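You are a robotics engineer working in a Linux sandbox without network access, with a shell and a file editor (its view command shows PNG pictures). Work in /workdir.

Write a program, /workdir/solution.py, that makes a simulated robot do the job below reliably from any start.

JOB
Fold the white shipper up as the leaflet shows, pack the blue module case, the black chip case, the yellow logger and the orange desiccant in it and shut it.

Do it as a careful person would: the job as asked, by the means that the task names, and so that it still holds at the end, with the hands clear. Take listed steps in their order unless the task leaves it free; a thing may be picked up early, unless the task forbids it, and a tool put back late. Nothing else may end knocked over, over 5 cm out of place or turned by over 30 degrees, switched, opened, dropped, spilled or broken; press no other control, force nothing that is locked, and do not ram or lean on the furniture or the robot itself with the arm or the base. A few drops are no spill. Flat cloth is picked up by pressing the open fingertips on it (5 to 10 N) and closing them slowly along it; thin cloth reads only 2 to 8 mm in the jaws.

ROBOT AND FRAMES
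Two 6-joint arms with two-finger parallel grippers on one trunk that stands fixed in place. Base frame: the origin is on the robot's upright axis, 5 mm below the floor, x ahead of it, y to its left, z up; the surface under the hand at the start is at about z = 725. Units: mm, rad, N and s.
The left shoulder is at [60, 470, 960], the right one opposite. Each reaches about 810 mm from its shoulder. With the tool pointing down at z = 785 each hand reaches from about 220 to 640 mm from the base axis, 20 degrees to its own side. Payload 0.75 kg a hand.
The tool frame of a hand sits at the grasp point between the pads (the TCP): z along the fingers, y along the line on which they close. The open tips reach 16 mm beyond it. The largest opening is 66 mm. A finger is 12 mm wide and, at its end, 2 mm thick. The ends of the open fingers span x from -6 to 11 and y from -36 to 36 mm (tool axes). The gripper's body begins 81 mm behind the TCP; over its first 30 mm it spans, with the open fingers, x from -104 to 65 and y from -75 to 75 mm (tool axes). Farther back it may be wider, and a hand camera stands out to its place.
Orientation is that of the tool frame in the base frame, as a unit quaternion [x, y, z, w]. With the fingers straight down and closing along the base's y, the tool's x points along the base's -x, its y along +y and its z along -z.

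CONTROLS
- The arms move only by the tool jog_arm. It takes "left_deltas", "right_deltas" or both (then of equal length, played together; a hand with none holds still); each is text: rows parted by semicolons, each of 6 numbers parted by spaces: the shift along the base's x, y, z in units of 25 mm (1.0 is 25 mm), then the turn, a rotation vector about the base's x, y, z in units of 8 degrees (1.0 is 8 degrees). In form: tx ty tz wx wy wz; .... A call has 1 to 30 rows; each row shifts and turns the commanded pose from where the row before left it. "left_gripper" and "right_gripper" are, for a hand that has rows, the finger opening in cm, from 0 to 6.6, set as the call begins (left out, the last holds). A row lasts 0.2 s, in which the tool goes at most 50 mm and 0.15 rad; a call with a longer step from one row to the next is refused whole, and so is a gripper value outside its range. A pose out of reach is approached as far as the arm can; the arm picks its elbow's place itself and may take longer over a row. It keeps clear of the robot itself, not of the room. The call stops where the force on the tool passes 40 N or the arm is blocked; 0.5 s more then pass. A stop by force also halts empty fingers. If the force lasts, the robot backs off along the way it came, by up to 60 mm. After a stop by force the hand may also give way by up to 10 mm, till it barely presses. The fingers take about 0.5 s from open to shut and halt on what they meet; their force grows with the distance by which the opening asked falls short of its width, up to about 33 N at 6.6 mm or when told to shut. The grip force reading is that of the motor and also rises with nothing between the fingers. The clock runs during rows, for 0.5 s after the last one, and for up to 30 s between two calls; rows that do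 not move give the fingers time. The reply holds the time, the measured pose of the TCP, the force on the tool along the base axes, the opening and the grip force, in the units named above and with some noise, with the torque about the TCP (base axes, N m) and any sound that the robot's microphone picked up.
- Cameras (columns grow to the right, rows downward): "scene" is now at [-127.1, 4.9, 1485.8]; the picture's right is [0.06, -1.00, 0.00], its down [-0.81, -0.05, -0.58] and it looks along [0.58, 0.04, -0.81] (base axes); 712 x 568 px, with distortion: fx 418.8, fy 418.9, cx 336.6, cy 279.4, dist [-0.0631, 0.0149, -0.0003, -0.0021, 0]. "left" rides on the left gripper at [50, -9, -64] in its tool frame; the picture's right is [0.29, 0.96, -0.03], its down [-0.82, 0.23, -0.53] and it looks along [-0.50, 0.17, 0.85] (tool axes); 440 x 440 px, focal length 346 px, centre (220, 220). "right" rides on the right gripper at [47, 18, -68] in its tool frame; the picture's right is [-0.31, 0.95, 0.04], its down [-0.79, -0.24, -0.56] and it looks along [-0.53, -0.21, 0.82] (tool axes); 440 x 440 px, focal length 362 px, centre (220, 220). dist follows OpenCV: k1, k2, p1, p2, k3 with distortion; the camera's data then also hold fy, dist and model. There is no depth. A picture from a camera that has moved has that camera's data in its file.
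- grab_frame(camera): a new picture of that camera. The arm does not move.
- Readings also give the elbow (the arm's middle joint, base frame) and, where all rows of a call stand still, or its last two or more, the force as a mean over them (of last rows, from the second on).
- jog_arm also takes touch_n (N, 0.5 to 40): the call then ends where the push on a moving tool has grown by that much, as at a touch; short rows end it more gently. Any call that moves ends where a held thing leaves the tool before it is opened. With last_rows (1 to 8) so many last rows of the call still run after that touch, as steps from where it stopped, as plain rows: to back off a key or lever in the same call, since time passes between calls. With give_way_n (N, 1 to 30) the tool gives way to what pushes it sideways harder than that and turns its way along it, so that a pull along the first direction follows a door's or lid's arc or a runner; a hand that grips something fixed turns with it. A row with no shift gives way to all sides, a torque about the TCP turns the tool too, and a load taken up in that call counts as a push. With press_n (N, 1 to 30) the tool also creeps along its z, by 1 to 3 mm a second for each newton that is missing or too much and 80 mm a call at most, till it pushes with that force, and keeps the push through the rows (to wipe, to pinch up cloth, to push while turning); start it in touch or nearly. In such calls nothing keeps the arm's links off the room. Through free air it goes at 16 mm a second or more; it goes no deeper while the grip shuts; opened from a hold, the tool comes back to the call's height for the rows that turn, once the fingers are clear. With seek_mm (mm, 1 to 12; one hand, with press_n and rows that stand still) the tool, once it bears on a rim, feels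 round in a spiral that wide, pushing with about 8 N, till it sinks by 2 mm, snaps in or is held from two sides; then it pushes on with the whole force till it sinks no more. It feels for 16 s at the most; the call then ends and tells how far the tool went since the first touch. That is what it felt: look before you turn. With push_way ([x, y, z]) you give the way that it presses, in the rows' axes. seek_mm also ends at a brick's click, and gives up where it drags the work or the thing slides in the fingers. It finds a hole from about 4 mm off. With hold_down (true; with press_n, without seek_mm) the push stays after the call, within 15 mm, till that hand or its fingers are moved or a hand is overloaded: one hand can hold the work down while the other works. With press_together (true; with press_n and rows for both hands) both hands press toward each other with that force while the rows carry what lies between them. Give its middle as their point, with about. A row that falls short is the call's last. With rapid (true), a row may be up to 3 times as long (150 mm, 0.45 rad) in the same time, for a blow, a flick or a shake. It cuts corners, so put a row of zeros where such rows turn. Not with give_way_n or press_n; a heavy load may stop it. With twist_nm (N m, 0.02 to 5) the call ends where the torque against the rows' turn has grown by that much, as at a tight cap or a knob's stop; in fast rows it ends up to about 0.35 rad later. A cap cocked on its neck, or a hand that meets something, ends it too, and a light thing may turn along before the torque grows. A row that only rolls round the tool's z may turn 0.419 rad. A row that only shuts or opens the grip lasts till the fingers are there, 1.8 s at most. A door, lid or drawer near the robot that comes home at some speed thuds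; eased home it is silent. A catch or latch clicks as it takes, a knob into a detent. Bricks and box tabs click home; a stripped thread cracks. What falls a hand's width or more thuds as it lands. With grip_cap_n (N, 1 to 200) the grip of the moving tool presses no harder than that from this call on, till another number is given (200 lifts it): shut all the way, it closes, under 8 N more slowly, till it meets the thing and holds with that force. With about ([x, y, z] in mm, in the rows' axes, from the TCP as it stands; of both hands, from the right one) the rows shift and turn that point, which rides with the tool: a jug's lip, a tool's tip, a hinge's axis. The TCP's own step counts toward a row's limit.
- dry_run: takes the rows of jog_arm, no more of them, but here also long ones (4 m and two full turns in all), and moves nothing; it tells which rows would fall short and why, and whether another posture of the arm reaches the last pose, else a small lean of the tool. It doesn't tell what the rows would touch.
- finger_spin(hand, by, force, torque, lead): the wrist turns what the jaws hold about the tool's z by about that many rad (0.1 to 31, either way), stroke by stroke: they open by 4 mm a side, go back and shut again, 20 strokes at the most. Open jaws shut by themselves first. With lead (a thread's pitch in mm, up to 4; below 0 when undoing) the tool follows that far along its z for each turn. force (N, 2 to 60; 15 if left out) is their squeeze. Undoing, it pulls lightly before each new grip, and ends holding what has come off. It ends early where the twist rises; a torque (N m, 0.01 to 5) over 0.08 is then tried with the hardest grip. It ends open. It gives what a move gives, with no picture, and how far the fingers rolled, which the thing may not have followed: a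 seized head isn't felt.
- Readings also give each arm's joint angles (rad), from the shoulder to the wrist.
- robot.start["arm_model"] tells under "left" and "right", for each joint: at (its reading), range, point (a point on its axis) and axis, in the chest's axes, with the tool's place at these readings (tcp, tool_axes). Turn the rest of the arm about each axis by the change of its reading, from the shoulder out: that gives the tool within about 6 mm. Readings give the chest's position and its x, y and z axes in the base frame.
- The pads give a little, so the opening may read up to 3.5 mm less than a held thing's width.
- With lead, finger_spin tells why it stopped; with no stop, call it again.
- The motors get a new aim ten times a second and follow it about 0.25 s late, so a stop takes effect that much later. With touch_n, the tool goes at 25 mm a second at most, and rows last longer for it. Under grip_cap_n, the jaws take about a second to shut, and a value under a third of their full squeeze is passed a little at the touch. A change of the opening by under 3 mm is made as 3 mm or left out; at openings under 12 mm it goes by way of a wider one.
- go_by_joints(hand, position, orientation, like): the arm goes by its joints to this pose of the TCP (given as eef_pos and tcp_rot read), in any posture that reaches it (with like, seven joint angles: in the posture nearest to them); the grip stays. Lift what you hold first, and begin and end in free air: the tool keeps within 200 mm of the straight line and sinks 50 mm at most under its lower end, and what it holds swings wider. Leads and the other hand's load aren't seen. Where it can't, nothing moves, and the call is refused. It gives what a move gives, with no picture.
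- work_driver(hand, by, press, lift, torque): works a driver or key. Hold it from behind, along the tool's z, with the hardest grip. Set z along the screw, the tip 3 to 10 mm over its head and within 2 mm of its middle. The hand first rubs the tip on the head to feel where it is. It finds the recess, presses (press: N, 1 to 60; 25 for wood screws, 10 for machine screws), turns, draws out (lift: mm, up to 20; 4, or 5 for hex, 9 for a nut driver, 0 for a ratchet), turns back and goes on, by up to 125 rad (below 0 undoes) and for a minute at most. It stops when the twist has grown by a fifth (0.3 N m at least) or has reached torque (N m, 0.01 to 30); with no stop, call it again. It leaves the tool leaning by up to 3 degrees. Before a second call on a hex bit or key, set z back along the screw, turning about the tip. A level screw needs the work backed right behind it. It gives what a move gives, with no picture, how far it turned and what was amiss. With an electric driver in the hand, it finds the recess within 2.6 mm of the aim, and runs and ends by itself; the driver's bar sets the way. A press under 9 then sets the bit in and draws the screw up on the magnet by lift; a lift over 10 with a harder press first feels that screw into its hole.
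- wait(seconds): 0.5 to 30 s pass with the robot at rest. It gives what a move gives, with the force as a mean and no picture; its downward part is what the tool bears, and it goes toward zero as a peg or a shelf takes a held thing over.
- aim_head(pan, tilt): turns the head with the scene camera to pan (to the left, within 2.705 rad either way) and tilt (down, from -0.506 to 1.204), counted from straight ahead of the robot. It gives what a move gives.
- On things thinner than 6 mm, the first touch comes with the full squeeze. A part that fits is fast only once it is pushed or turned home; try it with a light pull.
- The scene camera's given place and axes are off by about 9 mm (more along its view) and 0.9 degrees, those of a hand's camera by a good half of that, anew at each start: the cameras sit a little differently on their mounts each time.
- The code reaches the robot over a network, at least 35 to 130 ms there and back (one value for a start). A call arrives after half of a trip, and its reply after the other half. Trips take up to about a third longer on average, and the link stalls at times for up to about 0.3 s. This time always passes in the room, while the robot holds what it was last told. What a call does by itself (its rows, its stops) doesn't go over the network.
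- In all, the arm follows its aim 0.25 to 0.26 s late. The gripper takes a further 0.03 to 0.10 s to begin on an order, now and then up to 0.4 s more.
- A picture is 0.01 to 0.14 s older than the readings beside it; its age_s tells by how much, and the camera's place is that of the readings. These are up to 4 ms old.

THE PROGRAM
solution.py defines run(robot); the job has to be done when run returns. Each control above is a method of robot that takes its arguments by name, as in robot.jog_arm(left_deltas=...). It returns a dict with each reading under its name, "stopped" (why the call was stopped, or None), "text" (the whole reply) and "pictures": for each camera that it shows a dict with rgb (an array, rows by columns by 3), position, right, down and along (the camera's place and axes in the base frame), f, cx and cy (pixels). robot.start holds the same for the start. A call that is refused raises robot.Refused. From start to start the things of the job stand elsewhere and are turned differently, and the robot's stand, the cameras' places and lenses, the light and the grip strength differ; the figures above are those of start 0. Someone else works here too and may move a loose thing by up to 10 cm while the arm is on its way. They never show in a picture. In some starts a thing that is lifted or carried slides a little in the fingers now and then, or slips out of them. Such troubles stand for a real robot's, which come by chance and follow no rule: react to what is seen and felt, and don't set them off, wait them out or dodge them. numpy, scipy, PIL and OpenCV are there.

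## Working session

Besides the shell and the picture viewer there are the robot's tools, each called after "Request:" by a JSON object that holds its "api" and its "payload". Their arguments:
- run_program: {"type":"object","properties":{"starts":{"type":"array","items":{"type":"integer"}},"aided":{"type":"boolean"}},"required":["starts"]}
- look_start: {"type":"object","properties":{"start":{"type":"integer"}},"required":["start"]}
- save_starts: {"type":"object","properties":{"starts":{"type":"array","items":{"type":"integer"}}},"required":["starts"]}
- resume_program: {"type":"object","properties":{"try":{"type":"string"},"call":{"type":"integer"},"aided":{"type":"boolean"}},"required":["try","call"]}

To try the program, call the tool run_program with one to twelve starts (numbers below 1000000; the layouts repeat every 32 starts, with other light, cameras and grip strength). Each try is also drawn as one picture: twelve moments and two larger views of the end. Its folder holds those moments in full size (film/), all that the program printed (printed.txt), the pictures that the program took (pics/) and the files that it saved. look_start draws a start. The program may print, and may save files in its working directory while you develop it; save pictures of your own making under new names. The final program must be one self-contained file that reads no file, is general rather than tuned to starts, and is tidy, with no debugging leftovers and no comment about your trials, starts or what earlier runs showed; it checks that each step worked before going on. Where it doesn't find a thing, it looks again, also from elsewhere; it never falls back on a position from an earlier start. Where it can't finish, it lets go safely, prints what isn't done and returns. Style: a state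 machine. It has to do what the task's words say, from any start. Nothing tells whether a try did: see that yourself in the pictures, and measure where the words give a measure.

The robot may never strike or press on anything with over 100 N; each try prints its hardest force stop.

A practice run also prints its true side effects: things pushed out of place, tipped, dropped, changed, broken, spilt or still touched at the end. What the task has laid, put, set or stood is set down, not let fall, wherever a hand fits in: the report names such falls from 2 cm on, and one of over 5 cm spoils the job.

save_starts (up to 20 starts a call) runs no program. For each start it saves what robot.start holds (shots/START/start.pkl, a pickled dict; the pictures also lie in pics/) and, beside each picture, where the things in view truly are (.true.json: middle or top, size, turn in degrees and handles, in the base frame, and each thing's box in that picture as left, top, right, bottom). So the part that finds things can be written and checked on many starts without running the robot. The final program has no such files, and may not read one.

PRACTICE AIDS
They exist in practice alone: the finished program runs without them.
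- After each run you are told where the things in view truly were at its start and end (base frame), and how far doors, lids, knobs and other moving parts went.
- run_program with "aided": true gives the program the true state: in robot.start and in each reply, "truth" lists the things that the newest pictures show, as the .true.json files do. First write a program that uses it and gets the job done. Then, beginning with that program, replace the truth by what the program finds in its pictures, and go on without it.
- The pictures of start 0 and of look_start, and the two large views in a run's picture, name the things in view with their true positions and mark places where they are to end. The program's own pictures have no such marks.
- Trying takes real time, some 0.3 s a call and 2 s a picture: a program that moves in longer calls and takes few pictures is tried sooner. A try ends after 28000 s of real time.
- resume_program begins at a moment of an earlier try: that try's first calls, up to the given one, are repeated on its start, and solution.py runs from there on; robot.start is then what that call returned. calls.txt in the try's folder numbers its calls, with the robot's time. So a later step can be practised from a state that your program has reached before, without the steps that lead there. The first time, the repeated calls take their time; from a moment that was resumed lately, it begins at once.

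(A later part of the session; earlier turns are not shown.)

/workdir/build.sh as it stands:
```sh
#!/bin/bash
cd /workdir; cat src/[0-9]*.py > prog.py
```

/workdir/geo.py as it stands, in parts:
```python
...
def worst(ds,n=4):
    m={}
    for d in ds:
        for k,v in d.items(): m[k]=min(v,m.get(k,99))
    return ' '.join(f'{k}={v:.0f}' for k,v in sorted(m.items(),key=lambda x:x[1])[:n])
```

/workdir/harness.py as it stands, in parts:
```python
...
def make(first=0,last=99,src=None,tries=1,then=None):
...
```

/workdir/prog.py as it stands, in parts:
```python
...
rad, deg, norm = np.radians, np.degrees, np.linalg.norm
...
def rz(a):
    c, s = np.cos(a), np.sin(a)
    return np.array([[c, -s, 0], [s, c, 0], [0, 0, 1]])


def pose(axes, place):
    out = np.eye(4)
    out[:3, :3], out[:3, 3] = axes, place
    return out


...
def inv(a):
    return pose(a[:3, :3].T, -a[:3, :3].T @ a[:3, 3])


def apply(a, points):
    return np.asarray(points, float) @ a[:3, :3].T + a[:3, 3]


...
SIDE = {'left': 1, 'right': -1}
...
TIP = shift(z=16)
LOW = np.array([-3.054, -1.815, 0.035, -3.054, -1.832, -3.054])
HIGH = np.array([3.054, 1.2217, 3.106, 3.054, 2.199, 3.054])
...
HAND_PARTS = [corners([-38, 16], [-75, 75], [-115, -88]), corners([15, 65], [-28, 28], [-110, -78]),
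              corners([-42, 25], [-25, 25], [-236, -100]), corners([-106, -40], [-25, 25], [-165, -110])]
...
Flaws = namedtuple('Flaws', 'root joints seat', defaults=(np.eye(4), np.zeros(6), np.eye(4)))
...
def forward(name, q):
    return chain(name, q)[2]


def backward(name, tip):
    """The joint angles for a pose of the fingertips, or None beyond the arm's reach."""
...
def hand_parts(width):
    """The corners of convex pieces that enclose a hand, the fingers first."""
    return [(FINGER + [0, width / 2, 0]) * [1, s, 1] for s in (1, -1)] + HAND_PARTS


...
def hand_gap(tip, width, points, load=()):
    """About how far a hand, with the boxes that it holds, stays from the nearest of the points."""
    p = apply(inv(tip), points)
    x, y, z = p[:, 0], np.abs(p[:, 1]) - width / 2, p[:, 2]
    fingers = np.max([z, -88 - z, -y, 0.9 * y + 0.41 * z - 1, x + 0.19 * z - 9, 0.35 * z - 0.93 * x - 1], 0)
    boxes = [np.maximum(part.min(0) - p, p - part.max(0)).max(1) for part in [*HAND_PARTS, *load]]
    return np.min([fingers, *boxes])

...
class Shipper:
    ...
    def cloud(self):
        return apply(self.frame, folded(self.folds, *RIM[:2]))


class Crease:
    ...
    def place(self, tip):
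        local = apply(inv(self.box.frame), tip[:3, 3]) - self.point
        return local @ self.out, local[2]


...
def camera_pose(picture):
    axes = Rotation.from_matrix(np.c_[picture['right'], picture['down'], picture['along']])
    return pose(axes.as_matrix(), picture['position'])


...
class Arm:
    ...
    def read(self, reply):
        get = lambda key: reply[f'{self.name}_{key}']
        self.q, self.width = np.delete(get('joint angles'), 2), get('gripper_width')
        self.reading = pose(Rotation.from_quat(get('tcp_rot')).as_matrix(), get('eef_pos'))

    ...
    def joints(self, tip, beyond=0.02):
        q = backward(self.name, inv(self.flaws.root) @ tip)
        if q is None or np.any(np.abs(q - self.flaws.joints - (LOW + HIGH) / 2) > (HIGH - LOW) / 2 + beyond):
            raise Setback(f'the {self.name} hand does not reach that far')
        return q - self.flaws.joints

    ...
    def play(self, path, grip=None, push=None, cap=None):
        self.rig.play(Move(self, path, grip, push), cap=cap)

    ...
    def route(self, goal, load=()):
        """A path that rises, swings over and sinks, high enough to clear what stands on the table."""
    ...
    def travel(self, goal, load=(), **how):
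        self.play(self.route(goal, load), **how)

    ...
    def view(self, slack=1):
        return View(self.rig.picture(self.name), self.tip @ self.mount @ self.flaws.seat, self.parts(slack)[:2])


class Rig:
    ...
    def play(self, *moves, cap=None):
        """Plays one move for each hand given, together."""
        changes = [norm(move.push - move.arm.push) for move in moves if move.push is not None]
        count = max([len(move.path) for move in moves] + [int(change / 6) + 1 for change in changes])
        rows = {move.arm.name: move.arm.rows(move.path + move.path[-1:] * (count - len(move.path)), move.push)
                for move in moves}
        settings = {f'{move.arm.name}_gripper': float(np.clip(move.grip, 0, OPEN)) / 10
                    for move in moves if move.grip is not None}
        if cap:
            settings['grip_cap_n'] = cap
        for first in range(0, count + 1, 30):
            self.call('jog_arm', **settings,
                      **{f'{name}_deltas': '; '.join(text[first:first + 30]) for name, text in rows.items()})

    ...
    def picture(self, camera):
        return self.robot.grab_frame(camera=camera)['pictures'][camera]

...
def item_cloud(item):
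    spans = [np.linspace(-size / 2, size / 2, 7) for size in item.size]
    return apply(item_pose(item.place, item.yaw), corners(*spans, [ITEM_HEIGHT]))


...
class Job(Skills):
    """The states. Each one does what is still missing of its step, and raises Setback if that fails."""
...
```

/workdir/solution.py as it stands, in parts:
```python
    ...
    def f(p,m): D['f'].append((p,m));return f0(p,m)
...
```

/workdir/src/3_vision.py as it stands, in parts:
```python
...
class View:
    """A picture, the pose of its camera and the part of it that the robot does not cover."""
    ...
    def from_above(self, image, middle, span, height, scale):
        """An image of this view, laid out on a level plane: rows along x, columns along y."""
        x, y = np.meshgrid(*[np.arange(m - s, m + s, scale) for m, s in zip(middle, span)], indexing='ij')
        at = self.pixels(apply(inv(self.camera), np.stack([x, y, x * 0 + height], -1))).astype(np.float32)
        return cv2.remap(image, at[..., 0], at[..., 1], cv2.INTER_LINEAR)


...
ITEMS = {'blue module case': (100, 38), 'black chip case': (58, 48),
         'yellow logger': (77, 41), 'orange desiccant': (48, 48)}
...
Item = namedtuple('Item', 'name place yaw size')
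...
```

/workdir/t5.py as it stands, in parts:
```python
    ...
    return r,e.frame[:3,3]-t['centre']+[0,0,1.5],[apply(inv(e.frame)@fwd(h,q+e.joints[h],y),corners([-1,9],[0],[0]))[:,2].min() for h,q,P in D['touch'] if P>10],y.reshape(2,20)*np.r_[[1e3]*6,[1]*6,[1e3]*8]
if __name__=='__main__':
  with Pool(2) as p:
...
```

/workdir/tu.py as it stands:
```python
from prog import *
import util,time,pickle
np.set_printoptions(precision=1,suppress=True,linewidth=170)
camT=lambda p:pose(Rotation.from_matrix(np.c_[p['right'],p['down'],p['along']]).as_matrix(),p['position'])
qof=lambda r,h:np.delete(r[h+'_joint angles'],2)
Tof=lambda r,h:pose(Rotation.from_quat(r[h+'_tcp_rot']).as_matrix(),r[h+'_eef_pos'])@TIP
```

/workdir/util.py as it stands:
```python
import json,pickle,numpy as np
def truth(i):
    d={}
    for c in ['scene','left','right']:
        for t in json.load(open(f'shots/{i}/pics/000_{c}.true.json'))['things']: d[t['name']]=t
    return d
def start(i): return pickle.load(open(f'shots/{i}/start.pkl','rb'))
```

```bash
        else:
            options = [Crease(self.box, name, along, lean, 90) for along in (228, 205, 255) for lean in (0, -8, 8, -16)]
        return easiest((self.back.ease(*pinch_poses(crease)), crease) for crease in options)

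    def wings(self):
        aims = {'far wing': 87, 'near wing': 87, 'flap': 65}
        for name in aims:
            self.start_fold(self.back, self.lid_crease(name), 16)
        self.hold(self.front, 162)
        creases = {name: Crease(self.box, name, *((0, 0, 180) if name == 'flap' else (235, 30, 90))) for name in aims}
        self.set_folds(self.back, aims, lambda name, most: self.bend(self.back, creases[name], most))
        self.rig.rest()

    def fork(self, wall, lid, lean, y=278):
        """The open back hand with its lower fingertip on the outside of the lid."""
        return self.box.at(on_lid(y, wall, lid), lean, 90, 180, -OPEN / 2)

    def raise_lid(self):
        """Gets a fingertip under the lid and stands the back wall up. Gives the poses on the way."""
        wall, lid = self.box.folds['back wall'], self.box.folds['lid']
        start = (max(5, wall + 0.77 * lid - 5), 1, np.interp(wall, (5, 30), (55, 60)))
        way = [self.fork(*start, 370), self.fork(*start)]
        self.back.travel(shift(z=70) @ way[0], grip=OPEN)
        self.back.land(way[0])
        middle = (max(40, start[0]), 10, 60)
        way = line(*way, 15) + [self.fork(*a) for a in ramp(start, middle, 3) + ramp(middle, (90, 15, 43), 2.5)]
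        self.box.expect({'back wall': 35, 'lid': 2})
        self.back.play(way)
        return [self.fork(*start, 370)] + way

    def back_wall(self):
        arm, box = self.back, self.box

        def flap(angle, y=328):
            poses = panel_poses({'back wall': 0.8 * angle, 'lid': 0.2 * angle, 'flap': box.folds['flap']})
            return box.put(poses['flap'] @ pose([[-1, 0, 0], [0, 0, -1], [0, -1, 0]], [0, y, CARD / 2]))

        self.hold_ridge()
        self.look()
        if box.folds['back wall'] + box.folds['lid'] < 8:
            arm.travel(flap(0, 390), grip=30)
            arm.land(flap(0))
            arm.stay(grip=0, cap=12)
            box.expect({'back wall': 6, 'lid': 6})
            arm.play([flap(angle) for angle in range(0, 58, 3)])
            self.rig.wait(4)
            arm.play([flap(angle) for angle in range(55, 29, -5)])
            arm.stay(grip=50)
            arm.go(flap(30, 380), cap=FULL_GRIP)
            self.rig.park(arm)
            self.look()
        self.raise_lid()
        self.rig.wait(4)
        arm.play([self.fork(*a) for a in ramp((90, 15, 43), (40, 10, 60), 3) + ramp((40, 10, 60), (20, 1, 58), 3)])
        arm.go(self.fork(20, 1, 58, 380))
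        self.rig.obstacles = box.cloud()
        self.rig.park()
        self.look()
        if box.folds['back wall'] < 18:
            raise Setback('the back wall does not come up')
        self.place = box.square_at(392, 0)

    def slots(self):
        """Two rows along the shipper, with each far place filled by the hand on its own side."""
        row = np.sign(self.items[BLUE].place[1]) * self.box.sense
        far = 1 if self.items[BLACK].place[1] * self.items[BLUE].place[1] < 0 else -1
        return {BLUE: (30, 33 * row), ORANGE: (-58, 29 * row), BLACK: (46 * far, -29 * row), YELLOW: (-38 * far, -33 * row)}

    def pack(self):
        self.find_items(ITEMS)
        for name, slot in self.slots().items():
            place = apply(self.box.frame, [*slot, CARD])
            yaw = deg(np.arctan2(self.box.frame[1, 0], self.box.frame[0, 0]))
            arm = self.transfer(name, [item_pose(place, yaw)])
            self.items[name] = self.items[name]._replace(place=place, yaw=yaw)
            self.rig.park(arm)
            self.packed.append(name)
            self.look()

    def shut(self):
        """Brings the lid down, tucks the flap in against the other hand and presses the lid home."""
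        box, front, back = self.box, self.front, self.back

        def straddle(lid, y=88.5, z=None):
            behind = np.array([0, y, z or 38 - 0.6 * (lid - 64)])
            above = on_lid(brentq(lambda s: norm(on_lid(s, 90, lid) - behind) - OPEN, 140, 230), 90, lid)
            lean = deg(np.arctan2(above[2] - behind[2], behind[1] - above[1]))
            return box.at((above + behind) / 2, lean, 90, 180)

        def tuck(lid, flap):
            return box.at(on_lid(323.5, 90, lid, flap) - [0, 1, 0], 24, -90, 180, -25)

        self.hold_ridge()
        self.look()
        self.raise_lid()
        back.play([self.fork(*a) for a in ramp((90, 15, 43), (90, 50, 35), 3) + ramp((90, 50, 35), (90, 64, 35), 2)])
        back.go(self.fork(90, 64, 35, 200), self.fork(90, 64, 26, 195), straddle(64, 88, 66), straddle(64, 106, 58),
                straddle(64, 106), straddle(64), step=6)
        front.stay(2, push=down(0))
        front.go(*[box.at([0, y, z], 64, -90, 180) for y, z in ((-74, 59), (-125, 64))])
        front.go(box.at([0, -115, 110], 24, -90, 180, -25), tuck(64, 45), grip=50)
        box.expect({'back wall': 89, 'lid': 92})
        box.folds.update({'flap': 86, 'far wing': 90, 'near wing': 90})
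        self.rig.play(Move(front, [tuck(64, flap) for flap in range(50, 116, 5)], push=box.way(0, 7, -2)),
                      Move(back, [back.aim], push=box.way(0, -7, 0)))
        self.rig.play(Move(front, [tuck(lid, 180 - lid) for lid in range(65, 82, 2)]),
                      Move(back, [straddle(lid) for lid in range(65, 82, 2)]))
        self.rig.play(Move(front, [front.aim], push=down(0)),
                      Move(back, [straddle(lid) for lid in range(82, 93, 2)], push=down(8)))
        front.go(*[shift(*box.way(0, y, z)) @ front.aim for y, z in ((-20, 15), (-90, 30))])
        self.rig.wait(15)
        back.stay(4, push=down(0))
        back.go(shift(*box.way(0, 20, 60)) @ back.aim, step=4)
        self.rig.obstacles = box.cloud()
        self.rig.park()
        self.rig.wait(5)
        self.look()


STATES = {'survey': 'the blank is not found', 'clear': None, 'square': None,
          'sides': 'the sides are not folded', 'ears': 'the ears are not folded',
          'front_wall': 'the front wall is not raised', 'lock': 'the front wall is not locked',
          'wings': 'the wings and the flap are not folded', 'back_wall': 'the back wall is not raised',
          'pack': 'not all the items are packed', 'shut': 'the shipper is not shut'}

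E
cat > harness.py <<'E'
"""dev harness: logs estimates against the truth, pickles the state before each step"""
import prog,pickle,traceback,time,os
from prog import *
np.set_printoptions(precision=1,suppress=True,linewidth=170)
ORDER=['survey','clear','square','sides','ears','front_wall','lock','wings','back_wall','square','pack','shut']
ab=lambda n:''.join(w[0] for w in n.split())
class Spy:
    def __init__(s,robot,n):
        s.r=robot;s.start=robot.start;s.Refused=robot.Refused;s.n=n;s.tr={};s.now={};s.clock=0;s.log=[];s.job=None;s.out=open('out.txt','w');s.pics=0
    def say(s,*a): print(*a,file=s.out,flush=True)
    def __getattr__(s,k):
        def f(**kw):
            try: r=getattr(s.r,k)(**kw)
            except s.Refused as e: s.say('  REFUSED',str(e)[:150]);raise
            s.n+=1;s.clock=r.get('clock',s.clock)
            if k=='grab_frame':
                s.now={t['name'].replace('white shipper','').strip():t for t in r.get('truth') or []};s.tr.update(s.now);s.pics+=1
            else:
                x=[l for l in r['text'].split('\n') if not l.startswith(('left_','right_','chest','head','clock','stops so')) and 'joints allow' not in l]
                if x: s.say('  !!',s.n,str(x)[:170])
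                for a in s.job.rig.arms.values():
                    if a.name+'_deltas' in kw: s.log.append(dict(n=s.n,h=a.name,asked=backward(a.name,a.command@TIP),target=a.target,q=np.delete(r[a.name+'_joint angles'],2),drift=a.drift,push=a.push,F=r[a.name+'_ft_force'],w=r[a.name+'_gripper_width'],rows=kw[a.name+'_deltas'].count(';')+1,flaws=a.flaws,B=s.job.box and s.job.box.frame,where=[(f.name,f.lineno) for f in traceback.extract_stack() if f.filename.endswith('prog.py')]))
            return r
        return f
def tname(n,sense):
    n=n.replace('far','right' if sense>0 else 'left').replace('near','left' if sense>0 else 'right').replace('wing','lid wing')
    return 'lid flap' if n=='flap' else n
def watch(spy):
    look,fi=Skills.look,prog.find_item
    def look2(j):
        loose=[n for n in NAMES if n in j.box.loose];before=pickle.loads(pickle.dumps(j.box));sc=j.rig.scene;V=[];j.rig.scene=lambda:V.append(sc()) or V[-1];share=0
        try: share=look(j);return share
        finally:
            del j.rig.scene;b=j.box;v=V[-1];t=spy.now.get('');T={n:spy.now[tname(n,b.sense)]['now'] for n in NAMES if tname(n,b.sense) in spy.now}
            if t and not hasattr(j,'bias'): j.bias=b.frame[:2,3]-t['centre'][:2]
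            u=v.pixels(apply(inv(v.camera)@b.frame,[0,50,30])).astype(int);cv2.imwrite(f'p{spy.n:03d}.png',v.rgb[max(0,u[1]-110):u[1]+100,max(0,u[0]-150):u[0]+150,::-1])
            pickle.dump((v,before,T,t,getattr(j,'bias',0)),open(f'look{spy.n:03d}.pkl','wb'))
            e=b.frame[:2,3]-t['centre'][:2]-j.bias if t else np.zeros(2);show=[n for n in NAMES if n in loose or abs(T.get(n,b.folds[n])-b.folds[n])>8]
            if loose or norm(e)>2.5 or share<.7: spy.say('  look',spy.n,'%.2f'%share,*([e] if norm(e)>2 else []),*[f"{ab(n)}={b.folds[n]:.0f}"+(f"/{T[n]:.0f}" if n in T else '') for n in show])
    def fi2(v,name,floor,mid,span,scale):
        it=fi(v,name,floor,mid,span,scale);t=spy.now.get(name)
        if scale<1:
            cv2.imwrite(f'p{spy.n:03d}h.png',v.rgb[::-1,::-1,::-1]);pickle.dump((v,name,floor,mid,span,scale,t),open(f'item{spy.n:03d}.pkl','wb'))
        if it is None or scale<1: spy.say('  item',spy.n,name[:5],*([None] if it is None else [it.place[:2].round()]+(['err',it.place[:2]-t['centre'][:2],round((it.yaw-t['yaw']+90)%180-90),it.size-t['size'][:2]] if t else [it.size])))
        return it
    Skills.look,prog.find_item=look2,fi2
def make(first=0,last=99,src=None,tries=1,then=None):
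    def run(robot):
        j,n=pickle.load(open(f'/workdir/runs/{src}/s{first}.pkl','rb')) if src else (None,0)
        spy=Spy(robot,n);watch(spy)
        if j is None: j=Job(spy)
        spy.job=j;k=first;left=tries
        while k<min(last+1,len(ORDER)):
            j.rig.robot=None;pickle.dump((j,spy.n),open(f's{k}.pkl','wb'));j.rig.robot=spy;spy.say(k,ORDER[k],'call',spy.n)
            try: getattr(j,ORDER[k])();k+=1
            except Setback as e:
                spy.say('  SETBACK',spy.n,str(e)[:90],[(f.name,f.lineno) for f in traceback.extract_tb(e.__traceback__)][1:4]);left-=1
                for c in ('scene','left','right'): cv2.imwrite(f'p{spy.n:03d}x{c[0]}.png',j.rig.picture(c)['rgb'][...,::-1])
                if left<=0: break
                try: j.rig.let_go();j.look()
                except Exception: spy.say(traceback.format_exc()[-300:]);break
            except Exception: spy.say(traceback.format_exc()[-500:]);break
        else:
            j.rig.robot=None;pickle.dump((j,spy.n),open(f's{k}.pkl','wb'));j.rig.robot=spy;spy.say(k,'END call',spy.n,'clock',spy.clock)
            try: then and then(j,spy)
            except Exception: spy.say(traceback.format_exc()[-500:])
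        pickle.dump(spy.log,open('log.pkl','wb'))
    return run
E
./build.sh; python3 -c "import harness"; wc prog.py
```

```text
 1524  8700 70687 prog.py
```

```bash
cd /workdir && cat >> src/3_vision.py <<'E'

def is_bare(view, spot, half):
    """Whether a square of the table shows whole and has nothing on it."""
    image, free = (view.from_above(layer, spot[:2], (half, half), spot[2], 4)
                   for layer in (view.rgb, view.free.astype(np.uint8)))
    level = np.log(cv2.GaussianBlur(image.astype(np.float32), (0, 0), 1) + 5)
    return free.all() and np.abs(level - np.median(level, (0, 1))).max() < 0.22

E
python3 - <<'E'
s=open('src/4_motion.py').read()
s=s.replace('''        return View(self.rig.picture(self.name), self.tip''','''        picture = self.rig.picture(self.name)
        self.q = backward(self.name, camera_pose(picture) @ inv(self.mount))
        return View(picture, self.tip''')
s=s.replace("self.play(self.route(goal, load), **how)","self.play(self.route(goal, load) + [goal], **how)")
open('src/4_motion.py','w').write(s)
E
./build.sh; cat > mock.py <<'E'
"""offline kinematic check: mock.py first last [starts...]"""
from tu import *
import prog,sys,traceback,harness
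from multiprocessing import Pool
class Refused(Exception): pass
def edgepts(P): return np.vstack([np.linspace(a,b,5) for a,b in itertools.combinations(P,2)])
class Mock:
    Refused=Refused
    def __init__(s,i): s.start=util.start(i);s.T={h:Tof(s.start,h)@inv(TIP) for h in SIDE};s.w=dict.fromkeys(SIDE,66);s.worst={};s.rows=0;s.held=0
    def note(s,k,v):
        if v<s.worst.get(k,(1e9,))[0]: s.worst[k]=(round(v,2 if abs(v)<1 else None),[f.lineno for f in traceback.extract_stack() if f.filename.endswith('prog.py')][:2])
    def reply(s):
        r=dict(text='',stopped=None)
        for h,a in s.job.rig.arms.items(): r.update({h+'_joint angles':np.insert(a.target,2,0),h+'_gripper_width':s.w[h],h+'_eef_pos':s.T[h][:3,3],h+'_tcp_rot':Rotation.from_matrix(s.T[h][:3,:3]).as_quat()})
        return r
    def wait(s,seconds): s.rows+=seconds*5;return s.reply()
    def jog_arm(s,**k):
        for h in SIDE:
            if h+'_gripper' in k: s.w[h]=max(k[h+'_gripper']*10+(6 if k.get('grip_cap_n')==24 else 0),s.held if k.get('grip_cap_n')==12 else 0)
            if h+'_deltas' in k:
                R=np.array([r.split() for r in k[h+'_deltas'].split(';')],float);s.note('row',min(1-norm(R[:,:3],axis=1).max()/2,1-rad(norm(R[:,3:],axis=1).max()*8)/.15))
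        s.rows+=len(R)+3;return s.reply()
def one(i):
    m=Mock(i%32);j=m.job=Job(m);t=util.truth(i%32);w=t['white shipper'];rng=np.random.default_rng(i);z=w['centre'][2]-1.5;out=[]
    B=pose(rz(rad(w['yaw'])),[*w['centre'][:2],z]);B=B@np.diag([np.sign(B[0,0]),1,1,1])
    I={n:Item(n,np.r_[t[n]['centre'][:2],z],t[n]['yaw'],np.array(t[n]['size'][:2])) for n in ITEMS}
    fl={h:Flaws(joints=rad(rng.normal(0,[1,.4,.3,3,1.2,1.8]))) for h in SIDE}
    m.aim_head=lambda **k:m.reply();j.rig.scene=lambda:None;prog.find_blank=lambda v:B;prog.find_camera=lambda *a:0;prog.find_fingers=lambda *a:0;prog.calibrate=lambda *a:(fl,np.eye(4),B,25);j.rig.clicks=2
    for a in j.rig.arms.values(): a.view=lambda **k:None
    def fi(v,n,*a): m.held=I[n].size[1];return I[n]
    prog.find_item=fi;prog.is_bare=lambda v,p,h:all(np.abs(item_cloud(it)-p)[:,:2].max(1).min()>h+8 for it in I.values())
    def look(): j.box.loose=set();j.rig.obstacles=j.box.cloud();m.held=0
    j.look=look;tr=j.transfer;play=j.rig.play
    def transfer(n,g,*a):
        r=tr(n,g,*a);T=r.aim;I[n]=I[n]._replace(place=g[0][:3,3],yaw=deg(np.arctan2(T[1,0],T[0,0])));m.held=0
        if len(g)>1: out.append(n[:3])
        return r
    j.transfer=transfer
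    def play2(*moves,cap=None):
        A=j.rig.arms;P={h:[a.aim] for h,a in A.items()};P.update({v.arm.name:v.path for v in moves});play(*moves,cap=cap)
        for k in range(0,max(map(len,P.values())),2):
            T={h:p[min(k,len(p)-1)] for h,p in P.items()}
            if norm(T['left'][:3,3]-T['right'][:3,3])<350: m.note('arms',hand_gap(T['left'],m.w['left'],apply(T['right'],np.vstack([edgepts(p) for p in hand_parts(m.w['right'])]))))
            for v in moves:
                h=v.arm.name;q=v.arm.joints(T[h]);H=np.vstack([apply(x,np.vstack(HAND_PARTS)) for x in (T[h],forward(h,q))])
                m.note('body',np.maximum(H[:,0]-197,H[:,2]-870).min());m.note('q5',q[4]);m.note('q3',q[2]);m.note('lim',min(*(HIGH-q),*(q-LOW)))
    j.rig.play=play2
    try:
        for n in harness.ORDER[:int(sys.argv[1])+1]: getattr(j,n)()
    except Setback as e: out.append(('SETBACK',n,str(e),[f.lineno for f in traceback.extract_tb(e.__traceback__) if f.filename.endswith('prog.py')][:4]))
    except Exception: out.append(traceback.format_exc()[-400:])
    lim=dict(row=.03,arms=5,body=-2,q5=.12,q3=.5,lim=0)
    return ' '.join(map(str,[i,j.place is not None and j.place[:2,3].astype(int),int(m.rows/5),*out,*[f'{k}:{v[0]}@{v[1]}'.replace(' ','') for k,v in m.worst.items() if v[0]<lim[k]]]))
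if __name__=='__main__':
    with Pool(2) as p:
        for o in p.imap(one,list(map(int,sys.argv[2:])) or range(32)): print(o,flush=True)
E
export OMP_NUM_THREADS=1 OPENBLAS_NUM_THREADS=1; time python3 mock.py 99 7 10
```

```text
7 [392   0] 921
10 [392   0] 934 ora
real	0m5.181s
user	0m9.530s
sys	0m0.051s
```

```bash
cd /workdir && export OMP_NUM_THREADS=1 OPENBLAS_NUM_THREADS=1; sed -i 's/j.place is not None and j.place\[:2,3\].astype(int),int(m.rows\/5),//; s/getattr(j,n)()/getattr(j,n)();out+=["%d,%d"%tuple(j.place[:2,3])]*(n=="survey")/' mock.py; python3 mock.py 99
```

```text
0 412,-57
1 416,-57
2 412,-57 blu yel
3 436,-67 yel ora ('SETBACK', 'back_wall', 'the left hand does not reach that far', [1454, 788, 849, 751]) q3:0.44@[1399,817] lim:-0.01@[1397,812]
4 420,-57 bla
5 420,-57 bla ora q3:0.4@[1483,1185]
6 412,-57 q3:0.44@[1483,1185]
7 412,-57
8 420,-57 bla
9 412,-57 ('SETBACK', 'pack', 'the left hand does not reach that far', [1483, 1185, 804, 797])
10 424,67 ora
11 412,-57 yel
12 420,-67 bla q3:0.43@[1483,1185]
13 412,-57 ora
14 412,-57 yel ora q3:0.44@[1483,1185]
15 428,-67 bla yel
16 412,-57
17 424,-67
18 424,-57 blu bla
19 412,-57 ora
20 424,-67 bla
21 420,-67
22 412,-57 blu bla ora
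23 412,-57 blu bla yel
24 412,-57 bla yel
25 412,-57
26 416,-57 ora
27 412,57 blu bla yel ora
28 420,67 yel ora body:-11@[1296,1132]
29 412,-57 bla
30 420,-67 blu yel q5:0.09@[1295,1071] lim:-0.02@[1295,1071]
31 412,-57 bla yel ora
```

```bash
cd /workdir && cat > sol.sh <<'E'
#!/bin/bash
# sol.sh "first,last,src,tries" : write the dev solution.py
cd /workdir; ./build.sh; printf "import sys; sys.path.insert(0,'/workdir')\nimport harness\nrun=harness.make($1)\n" > solution.py
E
chmod +x sol.sh; ./sol.sh ""
```

```text
(no output)
```

Request:
{"api": "run_program", "payload": {"starts": [7,10], "aided": true}}

```text
start 7: the program ran to its end; ended at 215 s after 100 calls; force stops 0; side effects: none; picture: runs/061_start7/film.png
truly, at the start (base frame, mm): white shipper middle [443.0, -56.0, 717.0], turned 11.0 degrees; blue module case middle [545.0, -388.0, 723.0], turned -109.0 degrees; white shipper inside top [443.0, -55.0, 718.0], turned 11.0 degrees; black chip case middle [335.0, 446.0, 724.0], turned 71.0 degrees; yellow logger middle [459.0, -474.0, 724.0], turned 98.0 degrees; orange desiccant middle [458.0, 402.0, 724.0], turned -28.0 degrees; white shipper left front ear middle [340.0, -190.0, 717.0], turned to -0.0 degrees (shut 90.0, open 0.0); white shipper front wall middle [463.0, -166.0, 717.0], turned to -0.0 degrees (shut 90.0, open 0.0); white shipper wall top middle [469.0, -193.0, 717.0], turned to -0.0 degrees (shut 90.0, open 0.0); white shipper inner wall middle [474.0, -220.0, 717.0], turned to -0.0 degrees (shut 90.0, open 0.0); white shipper left side middle [319.0, -80.0, 717.0], turned to 0.0 degrees (shut 90.0, open 0.0); white shipper lid middle [403.0, 157.0, 717.0], turned to 0.0 degrees (shut 90.0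, open 0.0); white shipper lid flap middle [384.0, 257.0, 717.0], turned to 0.0 degrees (shut 90.0, open 0.0); white shipper left lid wing middle [288.0, 139.0, 717.0], turned to 0.0 degrees (shut 90.0, open 0.0); white shipper back wall middle [422.0, 53.0, 717.0], turned to -0.0 degrees (shut 90.0, open 0.0); white shipper right lid wing middle [516.0, 182.0, 717.0], turned to 0.0 degrees (shut 90.0, open 0.0)
truly, at the end (base frame, mm): white shipper middle [437.0, -62.0, 717.0], turned 10.0 degrees; blue module case middle [545.0, -388.0, 723.0], turned -109.0 degrees; white shipper inside top [437.0, -61.0, 718.0], turned 10.0 degrees; black chip case middle [335.0, 446.0, 724.0], turned 71.0 degrees; yellow logger middle [459.0, -474.0, 724.0], turned 98.0 degrees; orange desiccant middle [458.0, 402.0, 724.0], turned -28.0 degrees; white shipper lid flap middle [380.0, 251.0, 717.0], turned to 0.0 degrees (shut 90.0, open 0.0); white shipper left front ear middle [333.0, -196.0, 717.0], turned to 0.0 degrees (shut 90.0, open 0.0); white shipper inner wall middle [467.0, -226.0, 717.0], turned to -0.0 degrees (shut 90.0, open 0.0); white shipper wall top middle [462.0, -199.0, 717.0], turned to -0.0 degrees (shut 90.0, open 0.0); white shipper lid middle [398.0, 151.0, 717.0], turned to 0.0 degrees (shut 90.0, open 0.0); white shipper front wall middle [457.0, -172.0, 717.0], turned to 0.0 degrees (shut 90.0, open 0.0); white shipper left lid wing middle [283.0, 134.0, 717.0], turned to 0.0 degrees (shut 90.0, open 0.0); white shipper right lid wing middle [511.0, 175.0, 717.0], turned to 0.0 degrees (shut 90.0, open 0.0); white shipper left side middle [313.0, -85.0, 717.0], turned to 0.1 degrees (shut 90.0, open 0.0); white shipper right front ear middle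 [581.0, -150.0, 717.0], turned to 0.0 degrees (shut 90.0, open 0.0)
truly, parts that move: white shipper left front ear turns from 90 (shut) to 0 (open) degrees: -0 at the start, -0 to -0 on the way, 0 at the end; white shipper front wall turns from 90 (shut) to 0 (open) degrees: -0 at the start, -0 to -0 on the way, 0 at the end; white shipper wall top turns from 90 (shut) to 0 (open) degrees: -0 at the start, -0 to -0 on the way, -0 at the end; white shipper inner wall turns from 90 (shut) to 0 (open) degrees: -0 at the start, -0 to -0 on the way, -0 at the end; white shipper left side turns from 90 (shut) to 0 (open) degrees: 0 at the start, 0 to 1 on the way, 0.1 at the end; white shipper lid turns from 90 (shut) to 0 (open) degrees: 0 at the start, 0 to 0 on the way, 0 at the end; white shipper lid flap turns from 90 (shut) to 0 (open) degrees: 0 at the start, 0 to 0 on the way, 0 at the end; white shipper left lid wing turns from 90 (shut) to 0 (open) degrees: 0 at the start, 0 to 0 on the way, 0 at the end

start 10: the program ran to its end; ended at 212 s after 99 calls; force stops 0; side effects: none; picture: runs/061_start10/film.png
truly, at the start (base frame, mm): white shipper middle [477.0, 22.0, 716.0], turned 179.0 degrees; blue module case middle [531.0, 472.0, 723.0], turned 70.0 degrees; white shipper inside top [477.0, 20.0, 717.0], turned 179.0 degrees; black chip case middle [321.0, -405.0, 723.0], turned -74.0 degrees; yellow logger middle [259.0, -496.0, 723.0], turned -22.0 degrees; orange desiccant middle [506.0, 309.0, 724.0], turned 175.0 degrees; white shipper right front ear middle [353.0, 136.0, 716.0], turned to -0.0 degrees (shut 90.0, open 0.0); white shipper wall top middle [479.0, 161.0, 716.0], turned to -0.0 degrees (shut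 90.0, open 0.0); white shipper front wall middle [479.0, 133.0, 716.0], turned to -0.0 degrees (shut 90.0, open 0.0); white shipper inner wall middle [480.0, 188.0, 716.0], turned to -0.0 degrees (shut 90.0, open 0.0); white shipper right side middle [351.0, 24.0, 716.0], turned to 0.0 degrees (shut 90.0, open 0.0); white shipper right lid wing middle [357.0, -197.0, 716.0], turned to 0.0 degrees (shut 90.0, open 0.0); white shipper lid middle [473.0, -196.0, 716.0], turned to 0.0 degrees (shut 90.0, open 0.0); white shipper right back ear middle [349.0, -87.0, 716.0], turned to 0.0 degrees (shut 90.0, open 0.0); white shipper left front ear middle [605.0, 132.0, 716.0], turned to -0.0 degrees (shut 90.0, open 0.0); white shipper lid flap middle [471.0, -297.0, 716.0], turned to 0.0 degrees (shut 90.0, open 0.0)
truly, at the end (base frame, mm): white shipper middle [468.0, 33.0, 716.0], turned 179.0 degrees; blue module case middle [531.0, 472.0, 723.0], turned 70.0 degrees; white shipper inside top [468.0, 31.0, 717.0], turned 179.0 degrees; black chip case middle [321.0, -405.0, 723.0], turned -74.0 degrees; yellow logger middle [259.0, -496.0, 723.0], turned -22.0 degrees; orange desiccant middle [506.0, 309.0, 724.0], turned 175.0 degrees; white shipper lid flap middle [461.0, -286.0, 716.0], turned to 0.0 degrees (shut 90.0, open 0.0); white shipper right lid wing middle [347.0, -185.0, 716.0], turned to 0.0 degrees (shut 90.0, open 0.0); white shipper lid middle [463.0, -184.0, 716.0], turned to 0.0 degrees (shut 90.0, open 0.0); white shipper inner wall middle [472.0, 200.0, 716.0], turned to -0.0 degrees (shut 90.0, open 0.0); white shipper right front ear middle [344.0, 148.0, 716.0], turned to 0.0 degrees (shut 90.0, open 0.0); white shipper wall top middle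 [471.0, 172.0, 716.0], turned to -0.0 degrees (shut 90.0, open 0.0); white shipper front wall middle [470.0, 144.0, 716.0], turned to 0.0 degrees (shut 90.0, open 0.0); white shipper right back ear middle [339.0, -75.0, 716.0], turned to 0.0 degrees (shut 90.0, open 0.0); white shipper left lid wing middle [579.0, -190.0, 716.0], turned to 0.0 degrees (shut 90.0, open 0.0); white shipper back wall middle [465.0, -78.0, 716.0], turned to -0.0 degrees (shut 90.0, open 0.0)
truly, parts that move: white shipper right front ear turns from 90 (shut) to 0 (open) degrees: -0 at the start, -0 to -0 on the way, 0 at the end; white shipper wall top turns from 90 (shut) to 0 (open) degrees: -0 at the start, -0 to -0 on the way, -0 at the end; white shipper front wall turns from 90 (shut) to 0 (open) degrees: -0 at the start, -0 to -0 on the way, 0 at the end; white shipper inner wall turns from 90 (shut) to 0 (open) degrees: -0 at the start, -0 to -0 on the way, -0 at the end; white shipper right side turns from 90 (shut) to 0 (open) degrees: 0 at the start, 0 to 1 on the way, 0.5 at the end; white shipper right lid wing turns from 90 (shut) to 0 (open) degrees: 0 at the start, 0 to 0 on the way, 0 at the end; white shipper lid turns from 90 (shut) to 0 (open) degrees: 0 at the start, 0 to 0 on the way, 0 at the end; white shipper right back ear turns from 90 (shut) to 0 (open) degrees: 0 at the start, 0 to 0 on the way, 0 at the end
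```

```bash
cd /workdir; for d in runs/061*; do echo $d; cat $d/out.txt; done
```

```text
runs/061_start10
0 survey call 0
1 clear call 56
2 square call 58
  look 72 1.00 ns=-1
  look 84 1.00 ns=-1
  look 96 1.00 ns=0
  SETBACK 96 the near side does not come up [('square', 1295), ('start_fold', 1074)]
runs/061_start7
0 survey call 0
1 clear call 57
2 square call 59
  look 73 1.00 ns=-0/0
  look 85 1.00 ns=-0/0
  look 97 1.00 ns=-0/0
  SETBACK 97 the near side does not come up [('square', 1295), ('start_fold', 1074)]
```

```bash
cd /workdir && ls && wc -l src/*
```

```text
__pycache__
build.sh
c1.py
c2.py
c3.py
c4.py
c5.py
dev0.py
dev1.py
dev2.py
dry.py
geo.py
harness.py
kin.py
last.sh
mock.py
mont.py
o1.py
o2.py
pics
prog.py
runs
shots
sol.sh
sol_d.py
solution.py
src
start0
t1.py
t2.py
t3.py
t4.py
t5.py
t6.py
tu.py
util.py
v
vis0.py
  181 src/1_kin.py
  203 src/2_model.py
  291 src/3_vision.py
  227 src/4_motion.py
   76 src/5_plan.py
  213 src/6_skills.py
  343 src/7_job.py
 1534 total
```

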